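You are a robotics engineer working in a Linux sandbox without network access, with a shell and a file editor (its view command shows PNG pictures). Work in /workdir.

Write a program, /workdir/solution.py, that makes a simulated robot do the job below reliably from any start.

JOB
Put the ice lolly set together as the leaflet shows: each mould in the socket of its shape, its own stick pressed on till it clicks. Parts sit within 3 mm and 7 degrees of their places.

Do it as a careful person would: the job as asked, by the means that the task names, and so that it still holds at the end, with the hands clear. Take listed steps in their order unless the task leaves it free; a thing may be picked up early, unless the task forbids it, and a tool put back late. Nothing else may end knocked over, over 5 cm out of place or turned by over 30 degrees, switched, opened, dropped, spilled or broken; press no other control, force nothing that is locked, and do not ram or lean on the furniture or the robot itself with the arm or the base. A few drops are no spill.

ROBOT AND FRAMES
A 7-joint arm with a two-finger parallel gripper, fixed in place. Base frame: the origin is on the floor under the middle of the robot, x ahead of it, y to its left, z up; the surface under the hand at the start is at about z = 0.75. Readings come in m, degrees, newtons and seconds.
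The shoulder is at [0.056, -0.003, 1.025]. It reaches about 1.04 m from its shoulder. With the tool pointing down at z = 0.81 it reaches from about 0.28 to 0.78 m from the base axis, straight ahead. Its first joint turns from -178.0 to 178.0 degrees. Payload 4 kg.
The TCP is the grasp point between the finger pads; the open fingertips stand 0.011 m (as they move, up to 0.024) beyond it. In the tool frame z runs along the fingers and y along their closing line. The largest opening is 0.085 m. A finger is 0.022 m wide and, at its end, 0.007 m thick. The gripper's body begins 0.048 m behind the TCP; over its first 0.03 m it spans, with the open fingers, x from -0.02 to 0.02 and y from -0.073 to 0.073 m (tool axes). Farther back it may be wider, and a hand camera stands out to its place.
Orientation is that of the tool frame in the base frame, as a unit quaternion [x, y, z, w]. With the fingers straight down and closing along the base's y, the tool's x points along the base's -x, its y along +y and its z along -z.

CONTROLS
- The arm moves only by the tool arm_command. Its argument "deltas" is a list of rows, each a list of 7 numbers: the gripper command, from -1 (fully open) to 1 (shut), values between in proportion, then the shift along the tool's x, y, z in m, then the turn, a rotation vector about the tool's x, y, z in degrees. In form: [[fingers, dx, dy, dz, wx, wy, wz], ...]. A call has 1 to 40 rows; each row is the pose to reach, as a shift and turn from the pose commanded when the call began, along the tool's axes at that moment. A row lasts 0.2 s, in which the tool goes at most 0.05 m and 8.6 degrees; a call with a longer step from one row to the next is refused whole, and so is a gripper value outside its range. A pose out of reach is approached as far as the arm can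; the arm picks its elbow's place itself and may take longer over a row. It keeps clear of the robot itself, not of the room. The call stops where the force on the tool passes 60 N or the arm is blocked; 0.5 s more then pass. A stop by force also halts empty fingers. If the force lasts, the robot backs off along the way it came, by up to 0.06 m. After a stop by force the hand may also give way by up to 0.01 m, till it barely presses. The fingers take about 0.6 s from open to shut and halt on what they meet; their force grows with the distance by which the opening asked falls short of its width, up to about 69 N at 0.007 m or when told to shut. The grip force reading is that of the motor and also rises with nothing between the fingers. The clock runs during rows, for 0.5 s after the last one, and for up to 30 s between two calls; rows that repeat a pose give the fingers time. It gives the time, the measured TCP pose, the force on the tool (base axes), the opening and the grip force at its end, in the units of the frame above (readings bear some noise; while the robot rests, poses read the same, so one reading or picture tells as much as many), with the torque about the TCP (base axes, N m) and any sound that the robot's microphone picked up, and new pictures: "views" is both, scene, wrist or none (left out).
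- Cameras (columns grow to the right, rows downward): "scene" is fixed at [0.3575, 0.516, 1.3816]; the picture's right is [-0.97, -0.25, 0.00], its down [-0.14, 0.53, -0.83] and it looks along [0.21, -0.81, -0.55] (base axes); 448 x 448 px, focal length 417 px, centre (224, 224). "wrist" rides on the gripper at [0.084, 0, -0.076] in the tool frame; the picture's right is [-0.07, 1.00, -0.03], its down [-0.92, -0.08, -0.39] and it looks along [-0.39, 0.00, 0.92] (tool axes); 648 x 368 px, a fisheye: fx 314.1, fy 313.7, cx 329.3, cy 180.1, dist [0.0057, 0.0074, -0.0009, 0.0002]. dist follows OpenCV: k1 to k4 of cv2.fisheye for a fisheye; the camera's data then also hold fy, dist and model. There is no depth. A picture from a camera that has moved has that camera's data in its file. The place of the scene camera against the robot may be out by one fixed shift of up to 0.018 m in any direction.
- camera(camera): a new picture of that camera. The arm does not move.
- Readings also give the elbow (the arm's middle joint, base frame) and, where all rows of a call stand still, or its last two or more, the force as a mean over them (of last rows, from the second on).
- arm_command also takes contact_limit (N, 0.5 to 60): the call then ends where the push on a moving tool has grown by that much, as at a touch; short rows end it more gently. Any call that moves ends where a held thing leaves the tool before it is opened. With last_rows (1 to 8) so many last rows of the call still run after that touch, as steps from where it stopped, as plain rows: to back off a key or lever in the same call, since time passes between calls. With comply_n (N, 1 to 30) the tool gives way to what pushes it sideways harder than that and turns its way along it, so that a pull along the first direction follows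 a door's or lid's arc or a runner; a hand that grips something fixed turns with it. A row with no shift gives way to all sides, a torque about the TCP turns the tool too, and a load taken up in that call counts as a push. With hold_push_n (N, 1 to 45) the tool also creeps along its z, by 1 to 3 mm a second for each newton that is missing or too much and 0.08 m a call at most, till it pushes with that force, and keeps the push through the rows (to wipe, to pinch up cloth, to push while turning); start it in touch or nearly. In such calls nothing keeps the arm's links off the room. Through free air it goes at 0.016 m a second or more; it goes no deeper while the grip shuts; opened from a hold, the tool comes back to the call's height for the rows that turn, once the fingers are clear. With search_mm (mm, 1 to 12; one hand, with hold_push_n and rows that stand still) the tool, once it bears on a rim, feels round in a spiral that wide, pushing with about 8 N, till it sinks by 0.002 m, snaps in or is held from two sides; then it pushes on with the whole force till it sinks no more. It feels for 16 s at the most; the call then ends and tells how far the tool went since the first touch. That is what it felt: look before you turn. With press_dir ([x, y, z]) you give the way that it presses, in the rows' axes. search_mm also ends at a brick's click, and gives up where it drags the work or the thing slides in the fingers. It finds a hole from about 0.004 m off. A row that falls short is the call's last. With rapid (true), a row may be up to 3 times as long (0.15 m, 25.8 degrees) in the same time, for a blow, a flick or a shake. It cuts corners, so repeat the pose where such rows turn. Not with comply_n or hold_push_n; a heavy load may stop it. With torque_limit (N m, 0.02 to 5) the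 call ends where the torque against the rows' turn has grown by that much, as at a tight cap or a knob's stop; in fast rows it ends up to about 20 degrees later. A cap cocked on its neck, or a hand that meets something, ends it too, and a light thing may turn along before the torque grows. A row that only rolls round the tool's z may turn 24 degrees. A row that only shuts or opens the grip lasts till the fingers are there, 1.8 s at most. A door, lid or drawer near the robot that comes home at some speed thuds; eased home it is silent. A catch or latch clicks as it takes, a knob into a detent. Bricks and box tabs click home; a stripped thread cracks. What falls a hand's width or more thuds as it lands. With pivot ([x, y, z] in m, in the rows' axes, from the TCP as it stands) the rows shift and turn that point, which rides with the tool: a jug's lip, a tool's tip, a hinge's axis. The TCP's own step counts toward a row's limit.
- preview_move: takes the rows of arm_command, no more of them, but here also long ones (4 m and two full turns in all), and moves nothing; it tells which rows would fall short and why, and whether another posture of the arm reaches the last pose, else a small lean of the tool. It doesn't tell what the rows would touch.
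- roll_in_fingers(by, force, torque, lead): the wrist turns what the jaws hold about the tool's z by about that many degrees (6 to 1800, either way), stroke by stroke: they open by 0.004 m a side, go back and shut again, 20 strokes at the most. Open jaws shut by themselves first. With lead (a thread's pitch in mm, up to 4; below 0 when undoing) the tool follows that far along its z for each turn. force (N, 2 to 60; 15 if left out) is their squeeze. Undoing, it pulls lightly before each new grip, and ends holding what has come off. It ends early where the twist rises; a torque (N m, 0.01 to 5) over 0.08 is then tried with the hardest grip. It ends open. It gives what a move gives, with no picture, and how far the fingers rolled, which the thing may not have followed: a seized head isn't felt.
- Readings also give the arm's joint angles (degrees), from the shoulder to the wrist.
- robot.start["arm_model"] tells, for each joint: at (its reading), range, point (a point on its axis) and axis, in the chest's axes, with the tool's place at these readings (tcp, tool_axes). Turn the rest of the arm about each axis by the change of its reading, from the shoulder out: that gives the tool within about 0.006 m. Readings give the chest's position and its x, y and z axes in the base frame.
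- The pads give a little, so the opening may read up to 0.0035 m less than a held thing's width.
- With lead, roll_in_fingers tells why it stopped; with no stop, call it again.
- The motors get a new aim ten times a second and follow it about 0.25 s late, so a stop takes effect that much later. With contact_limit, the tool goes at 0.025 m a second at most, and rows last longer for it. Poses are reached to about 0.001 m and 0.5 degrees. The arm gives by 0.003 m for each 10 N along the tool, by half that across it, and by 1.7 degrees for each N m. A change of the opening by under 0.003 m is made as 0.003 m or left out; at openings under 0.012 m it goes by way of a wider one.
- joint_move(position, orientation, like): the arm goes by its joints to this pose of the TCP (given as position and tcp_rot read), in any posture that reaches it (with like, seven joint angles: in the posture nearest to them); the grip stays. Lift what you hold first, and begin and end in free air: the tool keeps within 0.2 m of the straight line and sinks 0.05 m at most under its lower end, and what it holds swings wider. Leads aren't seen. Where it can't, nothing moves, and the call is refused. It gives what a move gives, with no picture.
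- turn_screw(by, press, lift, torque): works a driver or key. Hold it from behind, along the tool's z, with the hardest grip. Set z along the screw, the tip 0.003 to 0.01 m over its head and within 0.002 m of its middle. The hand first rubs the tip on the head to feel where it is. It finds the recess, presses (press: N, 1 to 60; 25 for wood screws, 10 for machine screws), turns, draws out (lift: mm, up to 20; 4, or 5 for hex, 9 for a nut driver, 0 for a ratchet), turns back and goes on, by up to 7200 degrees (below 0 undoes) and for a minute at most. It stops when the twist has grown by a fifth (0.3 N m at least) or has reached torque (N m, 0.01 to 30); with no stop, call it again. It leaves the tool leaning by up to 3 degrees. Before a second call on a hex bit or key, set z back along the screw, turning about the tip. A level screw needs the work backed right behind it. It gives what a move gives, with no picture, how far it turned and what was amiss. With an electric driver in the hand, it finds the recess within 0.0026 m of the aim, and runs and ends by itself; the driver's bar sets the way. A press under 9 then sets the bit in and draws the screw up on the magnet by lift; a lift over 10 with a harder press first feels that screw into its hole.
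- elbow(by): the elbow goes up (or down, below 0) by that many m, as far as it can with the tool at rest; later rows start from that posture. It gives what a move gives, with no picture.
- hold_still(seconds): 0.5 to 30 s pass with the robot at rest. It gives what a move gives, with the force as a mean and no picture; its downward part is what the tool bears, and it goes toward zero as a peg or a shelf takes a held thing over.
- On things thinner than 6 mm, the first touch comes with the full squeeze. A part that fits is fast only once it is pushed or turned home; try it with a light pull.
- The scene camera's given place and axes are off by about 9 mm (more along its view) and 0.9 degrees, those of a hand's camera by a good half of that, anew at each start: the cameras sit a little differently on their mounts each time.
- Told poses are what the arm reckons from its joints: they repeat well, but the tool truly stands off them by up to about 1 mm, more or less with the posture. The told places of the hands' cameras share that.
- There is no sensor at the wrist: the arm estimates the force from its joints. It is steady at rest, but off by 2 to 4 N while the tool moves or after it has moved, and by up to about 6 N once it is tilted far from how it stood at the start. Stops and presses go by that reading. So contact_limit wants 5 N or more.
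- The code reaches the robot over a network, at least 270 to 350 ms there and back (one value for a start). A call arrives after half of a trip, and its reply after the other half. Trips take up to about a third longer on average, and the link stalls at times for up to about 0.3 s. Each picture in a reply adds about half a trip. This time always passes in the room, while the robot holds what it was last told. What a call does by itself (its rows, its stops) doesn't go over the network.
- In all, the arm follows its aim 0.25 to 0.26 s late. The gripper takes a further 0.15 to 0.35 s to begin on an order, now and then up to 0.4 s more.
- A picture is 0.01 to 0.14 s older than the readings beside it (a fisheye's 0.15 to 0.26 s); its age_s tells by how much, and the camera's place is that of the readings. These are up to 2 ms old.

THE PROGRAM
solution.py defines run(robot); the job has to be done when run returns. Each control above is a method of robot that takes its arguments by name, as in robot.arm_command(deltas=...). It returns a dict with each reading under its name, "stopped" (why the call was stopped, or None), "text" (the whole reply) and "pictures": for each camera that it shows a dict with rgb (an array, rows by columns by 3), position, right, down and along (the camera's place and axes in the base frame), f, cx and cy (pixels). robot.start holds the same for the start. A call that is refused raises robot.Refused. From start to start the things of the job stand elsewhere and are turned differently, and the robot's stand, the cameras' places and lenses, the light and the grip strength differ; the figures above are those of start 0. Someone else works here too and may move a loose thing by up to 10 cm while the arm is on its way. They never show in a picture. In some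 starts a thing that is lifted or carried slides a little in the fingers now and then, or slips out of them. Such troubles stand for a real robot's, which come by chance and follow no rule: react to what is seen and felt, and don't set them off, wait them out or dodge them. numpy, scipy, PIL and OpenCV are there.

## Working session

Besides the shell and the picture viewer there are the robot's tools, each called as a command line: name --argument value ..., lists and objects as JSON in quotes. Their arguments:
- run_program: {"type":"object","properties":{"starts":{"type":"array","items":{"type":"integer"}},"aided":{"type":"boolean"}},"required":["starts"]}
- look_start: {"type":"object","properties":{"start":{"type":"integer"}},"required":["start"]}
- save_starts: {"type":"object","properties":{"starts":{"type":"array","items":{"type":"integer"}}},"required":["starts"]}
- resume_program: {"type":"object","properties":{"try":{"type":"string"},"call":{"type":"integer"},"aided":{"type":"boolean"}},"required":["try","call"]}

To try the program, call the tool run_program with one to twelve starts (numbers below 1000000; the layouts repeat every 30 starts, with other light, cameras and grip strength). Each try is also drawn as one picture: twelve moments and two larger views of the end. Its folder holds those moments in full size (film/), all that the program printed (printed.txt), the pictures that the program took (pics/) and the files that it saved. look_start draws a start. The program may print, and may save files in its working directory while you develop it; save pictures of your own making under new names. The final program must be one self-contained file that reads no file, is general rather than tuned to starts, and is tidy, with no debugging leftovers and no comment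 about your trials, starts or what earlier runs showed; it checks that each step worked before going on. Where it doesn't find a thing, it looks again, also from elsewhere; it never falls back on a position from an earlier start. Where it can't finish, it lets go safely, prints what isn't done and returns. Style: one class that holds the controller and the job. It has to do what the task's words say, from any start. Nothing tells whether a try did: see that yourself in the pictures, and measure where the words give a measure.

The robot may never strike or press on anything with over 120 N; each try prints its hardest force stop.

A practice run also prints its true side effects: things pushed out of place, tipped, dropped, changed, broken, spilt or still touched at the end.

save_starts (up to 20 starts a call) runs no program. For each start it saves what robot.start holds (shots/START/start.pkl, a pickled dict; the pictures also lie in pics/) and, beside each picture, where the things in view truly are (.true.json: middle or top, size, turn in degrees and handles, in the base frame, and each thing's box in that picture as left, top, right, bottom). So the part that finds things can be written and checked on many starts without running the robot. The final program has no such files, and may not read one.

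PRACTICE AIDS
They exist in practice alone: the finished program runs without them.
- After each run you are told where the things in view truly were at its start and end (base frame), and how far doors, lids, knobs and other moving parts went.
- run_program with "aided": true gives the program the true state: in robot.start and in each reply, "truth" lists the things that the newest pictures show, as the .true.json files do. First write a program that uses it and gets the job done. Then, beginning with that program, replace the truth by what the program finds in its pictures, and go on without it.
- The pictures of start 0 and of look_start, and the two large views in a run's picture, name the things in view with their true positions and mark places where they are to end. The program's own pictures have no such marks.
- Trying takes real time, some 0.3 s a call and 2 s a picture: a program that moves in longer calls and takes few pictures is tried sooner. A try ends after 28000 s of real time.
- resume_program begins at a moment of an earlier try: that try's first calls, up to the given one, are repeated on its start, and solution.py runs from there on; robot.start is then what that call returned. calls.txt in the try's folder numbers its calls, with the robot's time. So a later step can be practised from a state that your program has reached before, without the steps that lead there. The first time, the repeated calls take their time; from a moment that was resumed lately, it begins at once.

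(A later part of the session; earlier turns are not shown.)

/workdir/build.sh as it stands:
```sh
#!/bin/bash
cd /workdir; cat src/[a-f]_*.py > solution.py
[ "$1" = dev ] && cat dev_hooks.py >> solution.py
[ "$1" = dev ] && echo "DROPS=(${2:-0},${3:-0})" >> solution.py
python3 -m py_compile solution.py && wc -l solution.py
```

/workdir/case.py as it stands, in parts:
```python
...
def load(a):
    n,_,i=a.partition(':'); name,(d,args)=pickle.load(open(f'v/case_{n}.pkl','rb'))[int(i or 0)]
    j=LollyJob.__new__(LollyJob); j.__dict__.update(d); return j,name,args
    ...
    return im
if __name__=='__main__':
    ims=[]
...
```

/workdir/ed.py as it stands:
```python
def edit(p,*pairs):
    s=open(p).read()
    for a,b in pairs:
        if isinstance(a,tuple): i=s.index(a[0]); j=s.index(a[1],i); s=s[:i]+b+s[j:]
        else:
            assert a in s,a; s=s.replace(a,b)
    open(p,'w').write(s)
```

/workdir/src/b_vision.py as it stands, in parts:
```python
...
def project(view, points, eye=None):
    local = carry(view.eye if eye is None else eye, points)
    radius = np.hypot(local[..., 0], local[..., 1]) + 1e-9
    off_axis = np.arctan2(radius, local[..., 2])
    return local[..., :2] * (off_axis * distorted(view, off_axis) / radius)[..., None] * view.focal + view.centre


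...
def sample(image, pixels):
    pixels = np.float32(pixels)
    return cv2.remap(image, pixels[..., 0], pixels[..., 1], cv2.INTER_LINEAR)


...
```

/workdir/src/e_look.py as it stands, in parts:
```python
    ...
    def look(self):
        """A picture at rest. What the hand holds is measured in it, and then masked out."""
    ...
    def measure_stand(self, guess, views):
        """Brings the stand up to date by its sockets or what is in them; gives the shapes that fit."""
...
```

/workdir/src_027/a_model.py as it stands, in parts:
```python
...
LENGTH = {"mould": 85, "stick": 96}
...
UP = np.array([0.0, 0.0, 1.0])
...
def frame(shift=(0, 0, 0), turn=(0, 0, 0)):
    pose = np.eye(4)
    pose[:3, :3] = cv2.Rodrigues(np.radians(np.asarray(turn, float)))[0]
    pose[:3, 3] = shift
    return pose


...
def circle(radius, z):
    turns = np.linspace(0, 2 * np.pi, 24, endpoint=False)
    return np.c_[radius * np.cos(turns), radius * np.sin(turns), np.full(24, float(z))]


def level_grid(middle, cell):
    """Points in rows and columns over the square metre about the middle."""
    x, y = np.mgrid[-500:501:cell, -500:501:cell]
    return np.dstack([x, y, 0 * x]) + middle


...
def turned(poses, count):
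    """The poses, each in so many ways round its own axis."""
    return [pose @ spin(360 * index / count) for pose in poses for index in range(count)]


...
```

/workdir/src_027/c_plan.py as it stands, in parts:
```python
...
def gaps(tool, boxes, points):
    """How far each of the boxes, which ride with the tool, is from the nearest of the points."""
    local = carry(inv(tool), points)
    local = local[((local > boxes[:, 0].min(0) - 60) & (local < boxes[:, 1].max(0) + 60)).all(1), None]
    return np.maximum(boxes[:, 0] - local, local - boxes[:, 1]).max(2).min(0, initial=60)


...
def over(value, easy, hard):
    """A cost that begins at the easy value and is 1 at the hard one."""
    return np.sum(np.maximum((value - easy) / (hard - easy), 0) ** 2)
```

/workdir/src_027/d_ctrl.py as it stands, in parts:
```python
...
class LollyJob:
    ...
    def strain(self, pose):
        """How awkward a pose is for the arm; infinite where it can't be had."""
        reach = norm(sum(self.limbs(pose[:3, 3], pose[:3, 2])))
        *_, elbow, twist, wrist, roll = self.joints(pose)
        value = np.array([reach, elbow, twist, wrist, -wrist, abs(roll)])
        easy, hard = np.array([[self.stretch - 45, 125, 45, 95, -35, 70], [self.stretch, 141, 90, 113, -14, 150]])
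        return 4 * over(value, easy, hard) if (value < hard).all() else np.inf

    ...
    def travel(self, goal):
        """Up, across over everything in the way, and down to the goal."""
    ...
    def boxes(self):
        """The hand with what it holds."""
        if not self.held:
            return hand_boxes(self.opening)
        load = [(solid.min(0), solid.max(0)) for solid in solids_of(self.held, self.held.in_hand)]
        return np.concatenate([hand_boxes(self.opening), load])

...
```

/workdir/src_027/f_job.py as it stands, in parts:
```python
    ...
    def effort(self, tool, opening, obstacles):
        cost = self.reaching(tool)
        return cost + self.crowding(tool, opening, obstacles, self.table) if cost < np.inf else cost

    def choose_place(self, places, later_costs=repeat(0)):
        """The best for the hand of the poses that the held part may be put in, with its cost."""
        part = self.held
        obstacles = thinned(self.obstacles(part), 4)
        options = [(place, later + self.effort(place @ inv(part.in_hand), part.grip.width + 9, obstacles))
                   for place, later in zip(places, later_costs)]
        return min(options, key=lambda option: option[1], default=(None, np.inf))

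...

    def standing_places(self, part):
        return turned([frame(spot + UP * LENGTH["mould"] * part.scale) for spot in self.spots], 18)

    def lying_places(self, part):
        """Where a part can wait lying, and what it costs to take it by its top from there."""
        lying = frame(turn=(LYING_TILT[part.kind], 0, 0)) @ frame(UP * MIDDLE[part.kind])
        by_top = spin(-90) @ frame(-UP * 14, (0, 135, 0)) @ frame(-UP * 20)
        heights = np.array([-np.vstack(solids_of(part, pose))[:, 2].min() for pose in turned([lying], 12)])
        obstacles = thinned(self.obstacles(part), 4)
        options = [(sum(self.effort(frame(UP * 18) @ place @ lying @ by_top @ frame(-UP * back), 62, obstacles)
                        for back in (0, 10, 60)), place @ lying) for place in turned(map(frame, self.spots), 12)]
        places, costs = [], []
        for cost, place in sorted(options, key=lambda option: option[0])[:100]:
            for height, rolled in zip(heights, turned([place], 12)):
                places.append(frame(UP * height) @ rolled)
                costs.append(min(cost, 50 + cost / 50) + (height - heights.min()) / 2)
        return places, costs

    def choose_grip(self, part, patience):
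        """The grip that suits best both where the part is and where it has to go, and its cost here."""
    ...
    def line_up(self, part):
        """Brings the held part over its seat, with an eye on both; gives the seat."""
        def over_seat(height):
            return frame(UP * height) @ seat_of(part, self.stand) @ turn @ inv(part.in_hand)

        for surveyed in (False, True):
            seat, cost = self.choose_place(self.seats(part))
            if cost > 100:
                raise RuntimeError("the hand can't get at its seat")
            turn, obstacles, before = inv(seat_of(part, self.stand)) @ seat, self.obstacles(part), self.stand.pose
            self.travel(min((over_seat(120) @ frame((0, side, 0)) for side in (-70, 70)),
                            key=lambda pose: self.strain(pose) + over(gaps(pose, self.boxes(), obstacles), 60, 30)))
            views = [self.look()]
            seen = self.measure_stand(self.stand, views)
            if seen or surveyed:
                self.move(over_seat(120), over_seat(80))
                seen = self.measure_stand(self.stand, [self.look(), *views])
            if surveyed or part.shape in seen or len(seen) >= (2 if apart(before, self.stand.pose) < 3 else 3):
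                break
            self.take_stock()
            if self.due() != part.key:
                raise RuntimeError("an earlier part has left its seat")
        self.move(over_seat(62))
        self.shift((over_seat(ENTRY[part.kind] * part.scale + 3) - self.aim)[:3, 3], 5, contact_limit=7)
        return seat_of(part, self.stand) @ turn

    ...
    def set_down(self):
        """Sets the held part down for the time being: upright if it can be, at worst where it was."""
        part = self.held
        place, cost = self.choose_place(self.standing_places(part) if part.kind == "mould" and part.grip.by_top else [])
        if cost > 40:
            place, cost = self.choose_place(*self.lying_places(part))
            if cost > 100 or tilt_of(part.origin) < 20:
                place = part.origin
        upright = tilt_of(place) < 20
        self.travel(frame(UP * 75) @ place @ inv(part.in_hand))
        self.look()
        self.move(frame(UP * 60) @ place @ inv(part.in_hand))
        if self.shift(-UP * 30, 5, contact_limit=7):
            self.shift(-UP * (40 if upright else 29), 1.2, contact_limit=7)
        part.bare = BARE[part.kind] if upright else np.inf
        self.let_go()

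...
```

```bash
cd /workdir; cat > e1.py <<'E'
from ed import edit
edit('src/f_job.py',
('''    def standing_places(self, part):
        return turned([frame(spot + UP * LENGTH["mould"] * part.scale) for spot in self.spots], 18)
''','''    def exposure(self, place):
        """A cost for leaving a part far from the stand or near the robot, where the table ends."""
        return norm((place - self.stand.pose)[:2, 3]) / 70 + 6 * over(place[0, 3] - self.shoulder[0], 420, 300)

    def standing_places(self, part):
        """Where a mould that is held by its top can wait upright, and the cost of each place."""
        spots = self.spots if part.kind == "mould" and part.grip.by_top else []
        places = turned([frame(spot + UP * LENGTH["mould"] * part.scale) for spot in spots], 18)
        return places, map(self.exposure, places)
'''),
('''        options = [(sum(self.effort(frame(UP * 18) @ place @ lying @ by_top @ frame(-UP * back), 62, obstacles)
                        for back in (0, 10, 60)), place @ lying) for place in turned(map(frame, self.spots), 12)]
''','''        options = [(sum(self.effort(frame(UP * 18) @ place @ lying @ by_top @ frame(-UP * back), 62, obstacles)
                        for back in (0, 10, 60)) + self.exposure(place), place @ lying)
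                   for place in turned(map(frame, self.spots), 12)]
'''),
('''self.choose_place(self.standing_places(part) if part.kind == "mould" and part.grip.by_top else [])
        if cost > 40:''','''self.choose_place(*self.standing_places(part))
        if cost > 48:'''),
('''            self.travel(min((over_seat(120) @ frame((0, side, 0)) for side in (-70, 70)),
                            key=lambda pose: self.strain(pose) + over(gaps(pose, self.boxes(), obstacles), 60, 30)))
            views = [self.look()]
            seen = self.measure_stand(self.stand, views)
''','''            aside = min((over_seat(120) @ frame((0, side, 0)) for side in (-70, 70)),
                        key=lambda pose: self.strain(pose) + over(gaps(pose, self.boxes(), obstacles), 60, 30))
            views = []
            for go, pose in ((self.travel, aside), (self.move, over_seat(120))):
                go(pose)
                views.append(self.look())
                if seen := self.measure_stand(self.stand, views):
                    break
'''))
E
python3 e1.py; python3 replay.py 028_start126 167 180 236; cat > t_spot.py <<'E'
import sys
A=sys.argv[1:]
exec(open('case.py').read().split("if __name__")[0])
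ims=[]
for a in A:
    j,name,(views,)=load(a+':0'); k,_,args=load(a+':-1'); p=args[0]
    g=level_grid(np.array([550,0,k.table]),1); g=(g-[550,0,k.table])*[1.3,2,1]+[550,0,k.table]
    S=[np.ma.array(sample(v.rgb,project(v,g[::2,::2])),mask=np.repeat(sample(v.free,project(v,g[::2,::2]))[...,None]==0,3,2)) for v in views]
    im=cv2.resize(np.uint8(np.clip(np.ma.median(np.ma.stack(S),axis=0).filled(0),0,255))[...,::-1],(800,520))
    px=lambda P:(int((P[1]+1000)*.4),int((P[0]+100)*.4))
    for s in k.spots: cv2.circle(im,px(s),2,(0,255,0),-1)
    p.grip=k.choose_grip(p,1)[0]
    if p.grip:
        p.in_hand=inv(p.grip.pose); k.held=p
        for f,c in ((k.standing_places,(0,0,255)),(k.lying_places,(255,0,0))):
            place,cost=k.choose_place(*f(p))
            if place is not None: print(a,place[:3,3],cost,k.exposure(place)); cv2.circle(im,px(place[:3,3]),7,c,2)
    ims.append(im)
if len(ims)%2: ims.append(im*0)
cv2.imwrite('v/c.png',np.vstack([np.hstack(ims[i:i+2]) for i in range(0,len(ims),2)]))
E
python3 replay.py 028_start125 86;  python3 t_spot.py 028_start126_167 028_start125_86
```

```text
167 ['survey', 'measure_stand', 'choose_grip', 'choose_grip']
180 ['measure']
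236 ['survey', 'measure_stand', 'choose_grip', 'choose_grip']
86 ['survey', 'measure_stand', 'choose_grip']
028_start126_167 [ 476.92 -102.77  817.39] 3.5684220631494608 1.6763061096643024
028_start126_167 [ 666.95 -257.36  752.45] 15.08270800755325 1.9967354005008158
028_start125_86 [497.91  29.28 822.95] 1.862629258629328 1.862629258629328
028_start125_86 [373.32 439.26 760.98] 286.40698452157795 12.382897942802796
```

View /workdir/v/c.png

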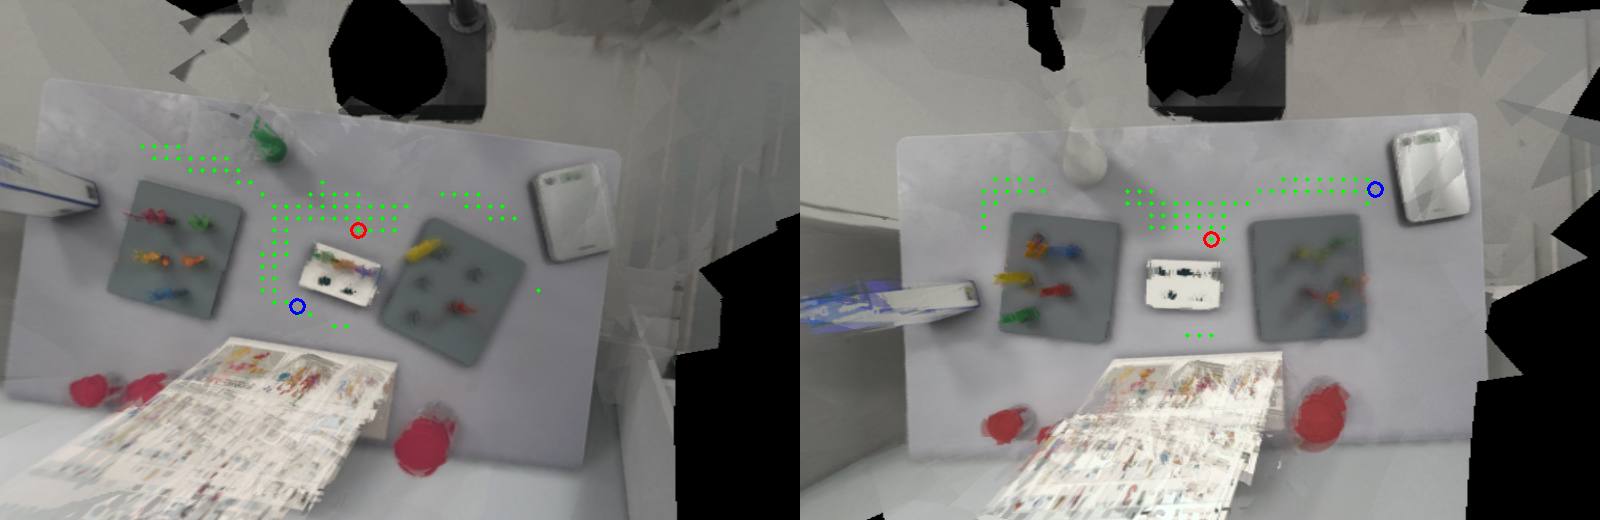

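```bash
cd /workdir
./build.sh dev 3 0
```

```text
1485 solution.py
```

run_program --starts '[126,2,3,22,25,28,7,13,17,20]' --aided true

```text
start 126: the program ran to its end; ended at 1229 s after 532 calls; force stops 0; side effects: none; picture: runs/029_start126/film.png
truly, at the start (base frame, m): lolly stand middle [0.587, -0.143, 0.756], turned 71.0 degrees; round lolly mould middle [0.663, 0.131, 0.799], turned -156.0 degrees; square lolly mould middle [0.687, 0.036, 0.799], turned 5.0 degrees; flat lolly mould middle [0.53, 0.104, 0.799], turned 133.0 degrees; hexagon lolly mould middle [0.584, 0.181, 0.799], turned -93.0 degrees; triangle lolly mould middle [0.606, 0.057, 0.799], turned -67.0 degrees; round lolly stick middle [0.455, -0.561, 0.809], turned -105.0 degrees; square lolly stick middle [0.466, -0.468, 0.809], turned -130.0 degrees; flat lolly stick middle [0.553, -0.482, 0.809], turned -65.0 degrees; hexagon lolly stick middle [0.628, -0.522, 0.809], turned -90.0 degrees; triangle lolly stick middle [0.547, -0.576, 0.809], turned -125.0 degrees; washing-up liquid middle [0.29, -0.3, 0.836], turned 137.0 degrees; stick board middle [0.525, -0.551, 0.774], turned -105.0 degrees
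truly, at the end (base frame, m): lolly stand middle [0.587, -0.143, 0.756], turned 71.0 degrees; round lolly mould middle [0.602, -0.184, 0.784], turned -35.0 degrees; square lolly mould middle [0.542, -0.19, 0.784], turned -19.0 degrees; flat lolly mould middle [0.562, -0.133, 0.784], turned -108.0 degrees; hexagon lolly mould middle [0.581, -0.078, 0.784], turned 11.0 degrees; triangle lolly mould middle [0.627, -0.12, 0.784], turned -49.0 degrees; round lolly stick middle [0.455, -0.561, 0.809], turned -105.0 degrees; square lolly stick middle [0.466, -0.468, 0.809], turned -130.0 degrees; flat lolly stick middle [0.553, -0.482, 0.809], turned -65.0 degrees; hexagon lolly stick middle [0.628, -0.522, 0.809], turned -90.0 degrees; triangle lolly stick middle [0.547, -0.576, 0.809], turned -125.0 degrees; washing-up liquid middle [0.29, -0.3, 0.836], turned 137.0 degrees; porridge oats box middle [0.401, -0.815, 0.847], turned -77.0 degrees
truly, parts that move: kitchen scale tare button slides from 0 (shut) to 2 (open) mm: -0 at the start, -0 to -0 on the way, -0 at the end
At the hexagon mould: it is not between the fingers.
At the flat mould: it is not between the fingers.
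At the round mould: it is not between the fingers.
Not in place: the hexagon stick, the flat stick, the square stick, the triangle stick, the round stick.

start 2: the program ran to its end; ended at 1092 s after 474 calls; force stops 0; side effects: none; picture: runs/029_start2/film.png
truly, at the start (base frame, m): lolly stand middle [0.559, -0.303, 0.763], turned -3.0 degrees; round lolly mould middle [0.549, -0.607, 0.813], turned -137.0 degrees; square lolly mould middle [0.363, -0.52, 0.813], turned 20.0 degrees; flat lolly mould middle [0.559, -0.5, 0.813], turned -17.0 degrees; hexagon lolly mould middle [0.442, -0.601, 0.813], turned -14.0 degrees; triangle lolly mould middle [0.457, -0.495, 0.813], turned 143.0 degrees; round lolly stick middle [0.679, -0.062, 0.824], turned 11.0 degrees; square lolly stick middle [0.712, 0.059, 0.824], turned -92.0 degrees; flat lolly stick middle [0.592, -0.044, 0.824], turned 114.0 degrees; hexagon lolly stick middle [0.506, 0.004, 0.824], turned 89.0 degrees; triangle lolly stick middle [0.601, 0.065, 0.824], turned 54.0 degrees; stick board middle [0.626, 0.035, 0.784], turned 74.0 degrees; washing-up liquid middle [0.313, -0.271, 0.841], turned 57.0 degrees
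truly, at the end (base frame, m): lolly stand middle [0.56, -0.303, 0.763], turned -2.0 degrees; round lolly mould middle [0.521, -0.334, 0.796], turned -173.0 degrees; square lolly mould middle [0.493, -0.27, 0.796], turned 177.0 degrees; flat lolly mould middle [0.561, -0.273, 0.796], turned -1.0 degrees; hexagon lolly mould middle [0.629, -0.275, 0.796], turned 55.0 degrees; triangle lolly mould middle [0.595, -0.341, 0.796], turned 119.0 degrees; round lolly stick middle [0.679, -0.062, 0.824], turned 11.0 degrees; square lolly stick middle [0.712, 0.059, 0.824], turned -92.0 degrees; flat lolly stick middle [0.592, -0.044, 0.824], turned 114.0 degrees; hexagon lolly stick middle [0.506, 0.004, 0.824], turned 89.0 degrees; triangle lolly stick middle [0.601, 0.065, 0.824], turned 54.0 degrees; mould board middle [0.473, -0.579, 0.762], turned 93.0 degrees; washing-up liquid middle [0.328, -0.276, 0.841], turned 54.0 degrees
truly, parts that move: kitchen scale tare button slides from 0 (shut) to 2 (open) mm: -0 at the start, -0 to -0 on the way, -0 at the end
At the hexagon mould: it is not between the fingers.
At the flat mould: it is not between the fingers.
At the square mould: it is not between the fingers.
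At the square mould: it is no longer where it was.
At the round mould: it is not between the fingers.
Not in place: the hexagon stick, the flat stick, the square stick, the triangle stick, the round stick.

start 3: the program ran to its end; ended at 780 s after 358 calls; force stops 0; side effects: lolly hexagon was dropped, not set down; picture: runs/029_start3/film.png
truly, at the start (base frame, m): lolly stand middle [0.519, 0.002, 0.762], turned 115.0 degrees; round lolly mould middle [0.623, -0.238, 0.806], turned 128.0 degrees; square lolly mould middle [0.704, -0.296, 0.806], turned -52.0 degrees; flat lolly mould middle [0.538, -0.346, 0.806], turned 174.0 degrees; hexagon lolly mould middle [0.53, -0.251, 0.806], turned -120.0 degrees; triangle lolly mould middle [0.627, -0.333, 0.806], turned -26.0 degrees; round lolly stick middle [0.47, 0.216, 0.811], turned 64.0 degrees; square lolly stick middle [0.455, 0.333, 0.816], turned -27.0 degrees; flat lolly stick middle [0.556, 0.33, 0.816], turned -60.0 degrees; hexagon lolly stick middle [0.621, 0.274, 0.811], turned 1.0 degrees; triangle lolly stick middle [0.559, 0.234, 0.816], turned -120.0 degrees; stick board middle [0.534, 0.258, 0.78], turned -100.0 degrees; kitchen scale middle [0.379, 0.573, 0.755], turned -124.0 degrees; kitchen scale tare button middle [0.277, 0.575, 0.765], slid to -0.0 (shut 0.0, open 0.002); spray bottle middle [0.629, 0.599, 0.881], turned 109.0 degrees; clear hopper middle [0.372, -0.05, 0.793], turned -147.0 degrees
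truly, at the end (base frame, m): lolly stand middle [0.519, 0.002, 0.762], turned 115.0 degrees; round lolly mould middle [0.559, -0.016, 0.791], turned -111.0 degrees; square lolly mould middle [0.52, -0.064, 0.791], turned 24.0 degrees; flat lolly mould middle [0.494, -0.01, 0.791], turned 116.0 degrees; hexagon lolly mould middle [0.47, 0.045, 0.791], turned -125.0 degrees; triangle lolly mould middle [0.533, 0.047, 0.791], turned -4.0 degrees; round lolly stick middle [0.47, 0.216, 0.811], turned 64.0 degrees; square lolly stick middle [0.455, 0.333, 0.816], turned -27.0 degrees; flat lolly stick middle [0.556, 0.33, 0.816], turned -60.0 degrees; hexagon lolly stick middle [0.621, 0.274, 0.811], turned 1.0 degrees; triangle lolly stick middle [0.559, 0.234, 0.816], turned -120.0 degrees; porridge oats box middle [0.602, -0.589, 0.858], turned -31.0 degrees
truly, parts that move: kitchen scale tare button slides from 0 (shut) to 2 (open) mm: -0 at the start, -0 to -0 on the way, -0 at the end
At the hexagon mould: it is not between the fingers.
At the flat mould: it is not between the fingers.
At the square mould: it is not between the fingers.
Not in place: the hexagon stick, the flat stick, the square stick, the triangle stick, the round stick.

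start 22: the program ran to its end; ended at 903 s after 397 calls; force stops 0; side effects: lolly hexagon was dropped, not set down; picture: runs/029_start22/film.png
truly, at the start (base frame, m): lolly stand middle [0.599, -0.1, 0.76], turned 171.0 degrees; round lolly mould middle [0.609, 0.212, 0.809], turned -157.0 degrees; square lolly mould middle [0.687, 0.131, 0.809], turned 23.0 degrees; flat lolly mould middle [0.492, 0.11, 0.809], turned -23.0 degrees; hexagon lolly mould middle [0.503, 0.216, 0.809], turned -66.0 degrees; triangle lolly mould middle [0.594, 0.106, 0.809], turned -37.0 degrees; round lolly stick middle [0.551, -0.428, 0.82], turned -110.0 degrees; square lolly stick middle [0.572, -0.323, 0.82], turned -135.0 degrees; flat lolly stick middle [0.67, -0.347, 0.82], turned -70.0 degrees; hexagon lolly stick middle [0.742, -0.41, 0.82], turned -37.0 degrees; triangle lolly stick middle [0.654, -0.454, 0.82], turned -130.0 degrees; mould board middle [0.578, 0.189, 0.758], turned -87.0 degrees; kitchen roll middle [0.334, -0.248, 0.857], turned -95.0 degrees
truly, at the end (base frame, m): lolly stand middle [0.599, -0.1, 0.76], turned 171.0 degrees; round lolly mould middle [0.642, -0.074, 0.792], turned 68.0 degrees; square lolly mould middle [0.662, -0.141, 0.792], turned -9.0 degrees; flat lolly mould middle [0.595, -0.13, 0.792], turned -9.0 degrees; hexagon lolly mould middle [0.528, -0.12, 0.792], turned -69.0 degrees; triangle lolly mould middle [0.566, -0.059, 0.792], turned 50.0 degrees; round lolly stick middle [0.551, -0.428, 0.82], turned -110.0 degrees; square lolly stick middle [0.572, -0.323, 0.82], turned -135.0 degrees; flat lolly stick middle [0.67, -0.347, 0.82], turned -70.0 degrees; hexagon lolly stick middle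 [0.742, -0.41, 0.82], turned -37.0 degrees; triangle lolly stick middle [0.654, -0.454, 0.82], turned -130.0 degrees; kitchen roll middle [0.334, -0.248, 0.857], turned -95.0 degrees
truly, parts that move: kitchen scale tare button slides from 0 (shut) to 2 (open) mm: -0 at the start, -0 to -0 on the way, -0 at the end
At the hexagon mould: it is not between the fingers.
At the triangle mould: it is not between the fingers.
At the round mould: it is not between the fingers.
Not in place: the hexagon stick, the flat stick, the square stick, the triangle stick, the round stick.

start 25: the program ran to its end; ended at 771 s after 361 calls; force stops 0; side effects: none; picture: runs/029_start25/film.png
truly, at the start (base frame, m): lolly stand middle [0.612, -0.208, 0.765], turned 165.0 degrees; round lolly mould middle [0.643, 0.13, 0.814], turned 6.0 degrees; square lolly mould middle [0.69, 0.029, 0.814], turned 104.0 degrees; flat lolly mould middle [0.501, 0.073, 0.814], turned 144.0 degrees; hexagon lolly mould middle [0.545, 0.169, 0.814], turned 153.0 degrees; triangle lolly mould middle [0.595, 0.036, 0.814], turned -56.0 degrees; round lolly stick middle [0.428, -0.469, 0.825], turned -119.0 degrees; square lolly stick middle [0.466, -0.37, 0.825], turned -144.0 degrees; flat lolly stick middle [0.558, -0.41, 0.825], turned -79.0 degrees; hexagon lolly stick middle [0.63, -0.474, 0.825], turned -104.0 degrees; triangle lolly stick middle [0.525, -0.511, 0.825], turned -139.0 degrees; kitchen roll middle [0.247, -0.309, 0.863], turned 55.0 degrees; stick board middle [0.508, -0.478, 0.786], turned -119.0 degrees; spray bottle middle [0.224, -0.685, 0.882], turned 90.0 degrees
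truly, at the end (base frame, m): lolly stand middle [0.612, -0.208, 0.765], turned 165.0 degrees; round lolly mould middle [0.657, -0.188, 0.797], turned -28.0 degrees; square lolly mould middle [0.669, -0.254, 0.797], turned -105.0 degrees; flat lolly mould middle [0.605, -0.238, 0.797], turned 165.0 degrees; hexagon lolly mould middle [0.54, -0.221, 0.797], turned 46.0 degrees; triangle lolly mould middle [0.585, -0.167, 0.797], turned 165.0 degrees; round lolly stick middle [0.428, -0.469, 0.825], turned -119.0 degrees; square lolly stick middle [0.466, -0.37, 0.825], turned -144.0 degrees; flat lolly stick middle [0.558, -0.41, 0.825], turned -79.0 degrees; hexagon lolly stick middle [0.63, -0.474, 0.825], turned -104.0 degrees; triangle lolly stick middle [0.525, -0.511, 0.825], turned -139.0 degrees; kitchen roll middle [0.247, -0.309, 0.863], turned 55.0 degrees; stick board middle [0.508, -0.478, 0.786], turned -119.0 degrees
truly, parts that move: kitchen scale tare button slides from 0 (shut) to 2 (open) mm: -0 at the start, -0 to -0 on the way, -0 at the end
At the hexagon mould: it is not between the fingers.
At the square mould: it is not between the fingers.
At the triangle mould: it is not between the fingers.
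Not in place: the hexagon stick, the flat stick, the square stick, the triangle stick, the round stick.

start 28: the program ran to its end; ended at 1338 s after 526 calls; force stops 0; side effects: none; picture: runs/029_start28/film.png
truly, at the start (base frame, m): lolly stand middle [0.697, -0.191, 0.763], turned -167.0 degrees; round lolly mould middle [0.652, -0.514, 0.81], turned -136.0 degrees; square lolly mould middle [0.481, -0.424, 0.81], turned 116.0 degrees; flat lolly mould middle [0.667, -0.414, 0.81], turned -20.0 degrees; hexagon lolly mould middle [0.552, -0.505, 0.81], turned -46.0 degrees; triangle lolly mould middle [0.571, -0.405, 0.81], turned 140.0 degrees; round lolly stick middle [0.706, 0.192, 0.82], turned 98.0 degrees; square lolly stick middle [0.735, 0.095, 0.82], turned 73.0 degrees; flat lolly stick middle [0.641, 0.072, 0.82], turned 138.0 degrees; hexagon lolly stick middle [0.549, 0.079, 0.82], turned 113.0 degrees; triangle lolly stick middle [0.607, 0.168, 0.82], turned 78.0 degrees; spray bottle middle [0.376, -0.182, 0.881], turned 97.0 degrees
truly, at the end (base frame, m): lolly stand middle [0.697, -0.191, 0.763], turned -167.0 degrees; round lolly mould middle [0.652, -0.514, 0.81], turned -136.0 degrees; square lolly mould middle [0.481, -0.424, 0.81], turned 116.0 degrees; flat lolly mould middle [0.602, -0.323, 0.771], turned -26.0 degrees; hexagon lolly mould middle [0.64, -0.233, 0.793], turned -167.0 degrees; triangle lolly mould middle [0.571, -0.405, 0.81], turned 140.0 degrees; round lolly stick middle [0.706, 0.192, 0.82], turned 98.0 degrees; square lolly stick middle [0.735, 0.095, 0.82], turned 73.0 degrees; flat lolly stick middle [0.641, 0.072, 0.82], turned 138.0 degrees; hexagon lolly stick middle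 [0.549, 0.079, 0.82], turned 113.0 degrees; triangle lolly stick middle [0.607, 0.168, 0.82], turned 78.0 degrees; spray bottle middle [0.376, -0.182, 0.881], turned 97.0 degrees
truly, parts that move: kitchen scale tare button slides from 0 (shut) to 2 (open) mm: -0 at the start, -0 to -0 on the way, -0 at the end
At the hexagon mould: it is not between the fingers.
At the hexagon mould: the arm fell short.
At the hexagon mould: it is not between the fingers.
At the flat mould: it is no longer where it was.
At the flat mould: it is no longer where it was.
At the flat mould: it is no longer where it was.
At the flat mould: it is no longer where it was.
At the flat mould: it is no longer where it was.
At the flat mould: it is no longer where it was.
At the flat mould: it is no longer where it was.
Not in place: the flat mould, the square mould, the triangle mould, the round mould, the hexagon stick, the flat stick, the square stick, the triangle stick, the round stick.

start 7: the program ran to its end; ended at 1077 s after 472 calls; force stops 0; side effects: none; picture: runs/029_start7/film.png
truly, at the start (base frame, m): lolly stand middle [0.622, 0.172, 0.759], turned 167.0 degrees; round lolly mould middle [0.57, -0.112, 0.808], turned -122.0 degrees; square lolly mould middle [0.508, -0.019, 0.808], turned -68.0 degrees; flat lolly mould middle [0.704, -0.034, 0.808], turned -28.0 degrees; hexagon lolly mould middle [0.674, -0.137, 0.808], turned 142.0 degrees; triangle lolly mould middle [0.604, -0.011, 0.808], turned 132.0 degrees; round lolly stick middle [0.673, 0.486, 0.819], turned 78.0 degrees; square lolly stick middle [0.666, 0.379, 0.819], turned 53.0 degrees; flat lolly stick middle [0.566, 0.389, 0.819], turned 118.0 degrees; hexagon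 lolly stick middle [0.477, 0.429, 0.819], turned 93.0 degrees; triangle lolly stick middle [0.567, 0.497, 0.819], turned 58.0 degrees; mould board middle [0.605, -0.096, 0.757], turned 82.0 degrees
truly, at the end (base frame, m): lolly stand middle [0.622, 0.172, 0.759], turned 167.0 degrees; round lolly mould middle [0.667, 0.195, 0.791], turned -85.0 degrees; square lolly mould middle [0.681, 0.127, 0.791], turned -105.0 degrees; flat lolly mould middle [0.615, 0.143, 0.791], turned 167.0 degrees; hexagon lolly mould middle [0.549, 0.159, 0.791], turned 167.0 degrees; triangle lolly mould middle [0.594, 0.215, 0.791], turned -74.0 degrees; round lolly stick middle [0.673, 0.486, 0.819], turned 78.0 degrees; square lolly stick middle [0.666, 0.379, 0.819], turned 53.0 degrees; flat lolly stick middle [0.566, 0.389, 0.819], turned 118.0 degrees; hexagon lolly stick middle [0.477, 0.429, 0.819], turned 93.0 degrees; triangle lolly stick middle [0.567, 0.497, 0.819], turned 58.0 degrees
At the flat mould: it is not between the fingers.
At the square mould: it is not between the fingers.
At the triangle mould: it is not between the fingers.
Not in place: the hexagon stick, the flat stick, the square stick, the triangle stick, the round stick.

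start 13: the program ran to its end; ended at 867 s after 410 calls; force stops 0; side effects: lolly triangle on the floor; picture: runs/029_start13/film.png
truly, at the start (base frame, m): lolly stand middle [0.617, -0.158, 0.76], turned 115.0 degrees; round lolly mould middle [0.636, 0.175, 0.804], turned 15.0 degrees; square lolly mould middle [0.731, 0.02, 0.804], turned 179.0 degrees; flat lolly mould middle [0.576, 0.1, 0.804], turned 130.0 degrees; hexagon lolly mould middle [0.713, 0.119, 0.804], turned 85.0 degrees; triangle lolly mould middle [0.65, 0.047, 0.804], turned -70.0 degrees; round lolly stick middle [0.471, -0.515, 0.814], turned -95.0 degrees; square lolly stick middle [0.452, -0.42, 0.814], turned 88.0 degrees; flat lolly stick middle [0.556, -0.418, 0.814], turned -55.0 degrees; hexagon lolly stick middle [0.639, -0.444, 0.814], turned -80.0 degrees; triangle lolly stick middle [0.558, -0.503, 0.813], turned 169.0 degrees; mould board middle [0.679, 0.117, 0.759], turned -120.0 degrees; kitchen scale tare button middle [0.48, 0.334, 0.763], slid to -0.0 (shut 0.0, open 0.002)
truly, at the end (base frame, m): lolly stand middle [0.616, -0.158, 0.76], turned 115.0 degrees; round lolly mould middle [0.636, 0.175, 0.804], turned 15.0 degrees; square lolly mould middle [0.616, -0.224, 0.789], turned -156.0 degrees; flat lolly mould middle [0.591, -0.17, 0.789], turned 116.0 degrees; hexagon lolly mould middle [0.566, -0.115, 0.789], turned -4.0 degrees; round lolly stick middle [0.471, -0.515, 0.814], turned -95.0 degrees; square lolly stick middle [0.452, -0.42, 0.814], turned 88.0 degrees; flat lolly stick middle [0.556, -0.418, 0.814], turned -55.0 degrees; hexagon lolly stick middle [0.639, -0.444, 0.814], turned -80.0 degrees; triangle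 lolly stick middle [0.558, -0.503, 0.813], turned 169.0 degrees; stick board middle [0.54, -0.493, 0.778], turned -95.0 degrees
truly, parts that move: kitchen scale tare button slides from 0 (shut) to 2 (open) mm: -0 at the start, -0 to -0 on the way, -0 at the end
At the square mould: it is not between the fingers.
At the triangle mould: it is not between the fingers.
At the triangle mould: it is not in sight.
At the triangle mould: it is not in sight.
At the triangle mould: it is not in sight.
At the triangle mould: it is not in sight.
At the triangle mould: it is not in sight.
At the triangle mould: it is not in sight.
Not in place: the triangle mould, the round mould, the hexagon stick, the flat stick, the square stick, the triangle stick, the round stick.

start 17: the program ran to its end; ended at 1300 s after 502 calls; force stops 0; side effects: none; picture: runs/029_start17/film.png
truly, at the start (base frame, m): lolly stand middle [0.666, -0.074, 0.768], turned -89.0 degrees; round lolly mould middle [0.721, -0.405, 0.815], turned 40.0 degrees; square lolly mould middle [0.556, -0.297, 0.815], turned -55.0 degrees; flat lolly mould middle [0.746, -0.305, 0.815], turned -22.0 degrees; hexagon lolly mould middle [0.62, -0.386, 0.815], turned -174.0 degrees; triangle lolly mould middle [0.649, -0.286, 0.815], turned 135.0 degrees; round lolly stick middle [0.673, 0.259, 0.825], turned -167.0 degrees; square lolly stick middle [0.721, 0.167, 0.826], turned 75.0 degrees; flat lolly stick middle [0.627, 0.14, 0.826], turned 140.0 degrees; hexagon lolly stick middle [0.533, 0.144, 0.826], turned 115.0 degrees; triangle lolly stick middle [0.589, 0.237, 0.826], turned 80.0 degrees; kitchen roll middle [0.375, -0.252, 0.865], turned -164.0 degrees; mould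 board middle [0.653, -0.368, 0.766], turned 85.0 degrees
truly, at the end (base frame, m): lolly stand middle [0.666, -0.074, 0.768], turned -89.0 degrees; round lolly mould middle [0.721, -0.405, 0.815], turned 40.0 degrees; square lolly mould middle [0.695, -0.007, 0.799], turned -90.0 degrees; flat lolly mould middle [0.696, -0.073, 0.799], turned -89.0 degrees; hexagon lolly mould middle [0.697, -0.139, 0.799], turned -149.0 degrees; triangle lolly mould middle [0.551, 0.414, 0.762], turned 61.0 degrees; round lolly stick middle [0.673, 0.259, 0.825], turned -167.0 degrees; square lolly stick middle [0.721, 0.167, 0.826], turned 75.0 degrees; flat lolly stick middle [0.627, 0.14, 0.826], turned 140.0 degrees; hexagon lolly stick middle [0.533, 0.144, 0.826], turned 115.0 degrees; triangle lolly stick middle [0.589, 0.237, 0.826], turned 80.0 degrees; kitchen scale middle [0.381, 0.502, 0.759], turned -122.0 degrees; kitchen scale tare button middle [0.278, 0.501, 0.769], slid to -0.0 (shut 0.0, open 0.002)
truly, parts that move: kitchen scale tare button slides from 0 (shut) to 2 (open) mm: -0 at the start, -0 to -0 on the way, -0 at the end
At the square mould: it is not between the fingers.
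At the triangle mould: it is not between the fingers.
At the triangle mould: the fingers met something.
At the triangle mould: it is no longer where it was.
At the triangle mould: it is no longer where it was.
At the triangle mould: it is no longer where it was.
At the triangle mould: it is no longer where it was.
At the triangle mould: it is no longer where it was.
Not in place: the triangle mould, the round mould, the hexagon stick, the flat stick, the square stick, the triangle stick, the round stick.

start 20: the program ran to its end; ended at 1009 s after 450 calls; force stops 0; side effects: none; picture: runs/029_start20/film.png
truly, at the start (base frame, m): lolly stand middle [0.563, 0.016, 0.759], turned -10.0 degrees; round lolly mould middle [0.488, 0.35, 0.809], turned -119.0 degrees; square lolly mould middle [0.692, 0.314, 0.809], turned -36.0 degrees; flat lolly mould middle [0.506, 0.243, 0.809], turned 178.0 degrees; hexagon lolly mould middle [0.594, 0.373, 0.809], turned -90.0 degrees; triangle lolly mould middle [0.607, 0.265, 0.809], turned -22.0 degrees; round lolly stick middle [0.601, -0.332, 0.82], turned 21.0 degrees; square lolly stick middle [0.782, -0.254, 0.82], turned -175.0 degrees; flat lolly stick middle [0.692, -0.231, 0.821], turned -62.0 degrees; hexagon lolly stick middle [0.595, -0.205, 0.82], turned 157.0 degrees; triangle lolly stick middle [0.692, -0.34, 0.821], turned -122.0 degrees; mould board middle [0.57, 0.342, 0.758], turned -72.0 degrees
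truly, at the end (base frame, m): lolly stand middle [0.563, 0.016, 0.759], turned -10.0 degrees; square lolly mould middle [0.501, 0.059, 0.792], turned -9.0 degrees; flat lolly mould middle [0.569, 0.047, 0.792], turned 169.0 degrees; hexagon lolly mould middle [0.636, 0.035, 0.792], turned -130.0 degrees; triangle lolly mould middle [0.596, -0.024, 0.792], turned -9.0 degrees; round lolly stick middle [0.601, -0.332, 0.82], turned 21.0 degrees; square lolly stick middle [0.782, -0.254, 0.82], turned -175.0 degrees; flat lolly stick middle [0.692, -0.231, 0.821], turned -62.0 degrees; hexagon lolly stick middle [0.595, -0.205, 0.82], turned 157.0 degrees; triangle lolly stick middle [0.692, -0.34, 0.821], turned -122.0 degrees; spray bottle middle [0.569, -0.641, 0.876], turned 170.0 degrees
truly, parts that move: kitchen scale tare button slides from 0 (shut) to 2 (open) mm: -0 at the start, -0 to -0 on the way, -0 at the end
At the hexagon mould: it is not between the fingers.
At the square mould: it is not between the fingers.
At the triangle mould: it is not between the fingers.
Not in place: the hexagon stick, the flat stick, the square stick, the triangle stick, the round stick.
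```

```bash
cd /workdir
for r in 3 22; do echo "--- $r"; awk '/== mould hexagon/{p=1} /== mould flat/{p=0} p' runs/029_start$r/dev.txt | grep -v "choose_grip\|measure_stand" | cut -c1-150; done
```

```text
--- 3
== mould hexagon call 45 clock 101.6 at [ 529.5 -251.9  846. ] tilt 0
   measure #50 mould [1.0] d [-0.   0.2  0.1] [ 0.4  0.2 -0.9] err [-0.5 -0.6  0.2] tilt 0.0/0
   measure #52 mould [0.98] d [ 0.1  0.1 -0.1] [-0.  -0.  -0.5] err [-0.4 -0.5  0.1] tilt 0.0/0
   pick w 31.2/31.9 F 51.6 q [-21.  42.  13.  85. -11.  55. -23.]
DROP at 1.03
   #58 None thud [0.5, 0.2, 0.0] 0.0399
  !! place #58 it is not between the fingers
At the hexagon mould: it is not between the fingers.
   take_stock #90 stand [518.8   1.7 777.2] [  0.    0.  114.4] k 0.939 parts 10 ss:1.00/1 rs:1.00/1 ts:0.99/0 hs:0.98/0 fs:1.00/0 rm:1.00/1 tm:1.00/1
== mould hexagon call 90 clock 202.3 at [469.1  45.4 829.4] tilt 0
   measure #93 mould [0.99] d [-0.4 -0.1 -0.2] [ 0.4  0.2 -0.8] err [-0.4  0.2 -1.7] tilt 0.0/0
   measure #95 mould [0.99] d [0.3 0.1 0.5] [-0.  -0.   0.3] err [-0.1  0.3 -1.3] tilt 0.0/0
   pick w 31.2/31.9 F 51.4 q [  4.  31.  -2. 111.   2.  39. -14.]
   #101 stopped in row 7: touch None [0.5, -0.5, 1.5] 0.0312
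   push_home True off [-0.2 -0.1 -0.3] F [0.5, -0.5, 1.5] q [  4.  31.  -2. 110.   2.  39. -13.]
   let_go [0.99, 0.6]
   place ok
--- 22
== mould hexagon call 43 clock 92.2 at [502.  217.5 855.3] tilt 0
   measure #48 mould [0.96] d [ 0.6 -0.2 -0.2] [-0.2  0.1  0.2] err [-0.4  1.2  1.2] tilt 0.0/0
   measure #50 mould [0.95] d [-0.3 -0.2 -0.6] [ 0.  -0.  -0.3] err [-0.6  1.   0.6] tilt 0.0/0
   pick w 35.5/35.9 F 47.7 q [ 22.  36.  -7.  93.   5.  51. -36.]
DROP at 1.13
   #56 None thud [-0.9, 2.2, -1.1] 0.044
  !! place #56 it is not between the fingers
At the hexagon mould: it is not between the fingers.
   take_stock #88 stand [599.2 -99.3 777. ] [  0.   0. 171.] k 1.057 parts 10 rm:1.00/1 tm:1.00/1 fm:1.00/1 sm:1.00/1 ss:1.00/0 fs:0.99/1 ts:0.97/1 rs
== mould hexagon call 88 clock 190.8 at [ 528.  -118.9  835.6] tilt 1
   measure #90 mould [0.96] d [-0.5  0.4 -0.1] [-0.6 -0.  -1.7] err [-0.4  1.5 -1.4] tilt 0.0/0
   measure #92 mould [0.96] d [ 0.1 -0.2  0.4] [ 0.  -0.  -0.2] err [-0.4  1.3 -1. ] tilt 0.0/0
   pick w 35.2/35.9 F 47.9 q [-10.  37.   7.  96.  -6.  48. -49.]
   #98 stopped in row 7: touch None [-1.4, -0.6, -0.9] 0.0352
   push_home True off [-0.4  0.3 -1.3] F [-1.4, -0.6, -0.9] q [-10.  37.   7.  96.  -6.  47. -49.]
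   let_go [1.0, 0.72]
   place ok
```

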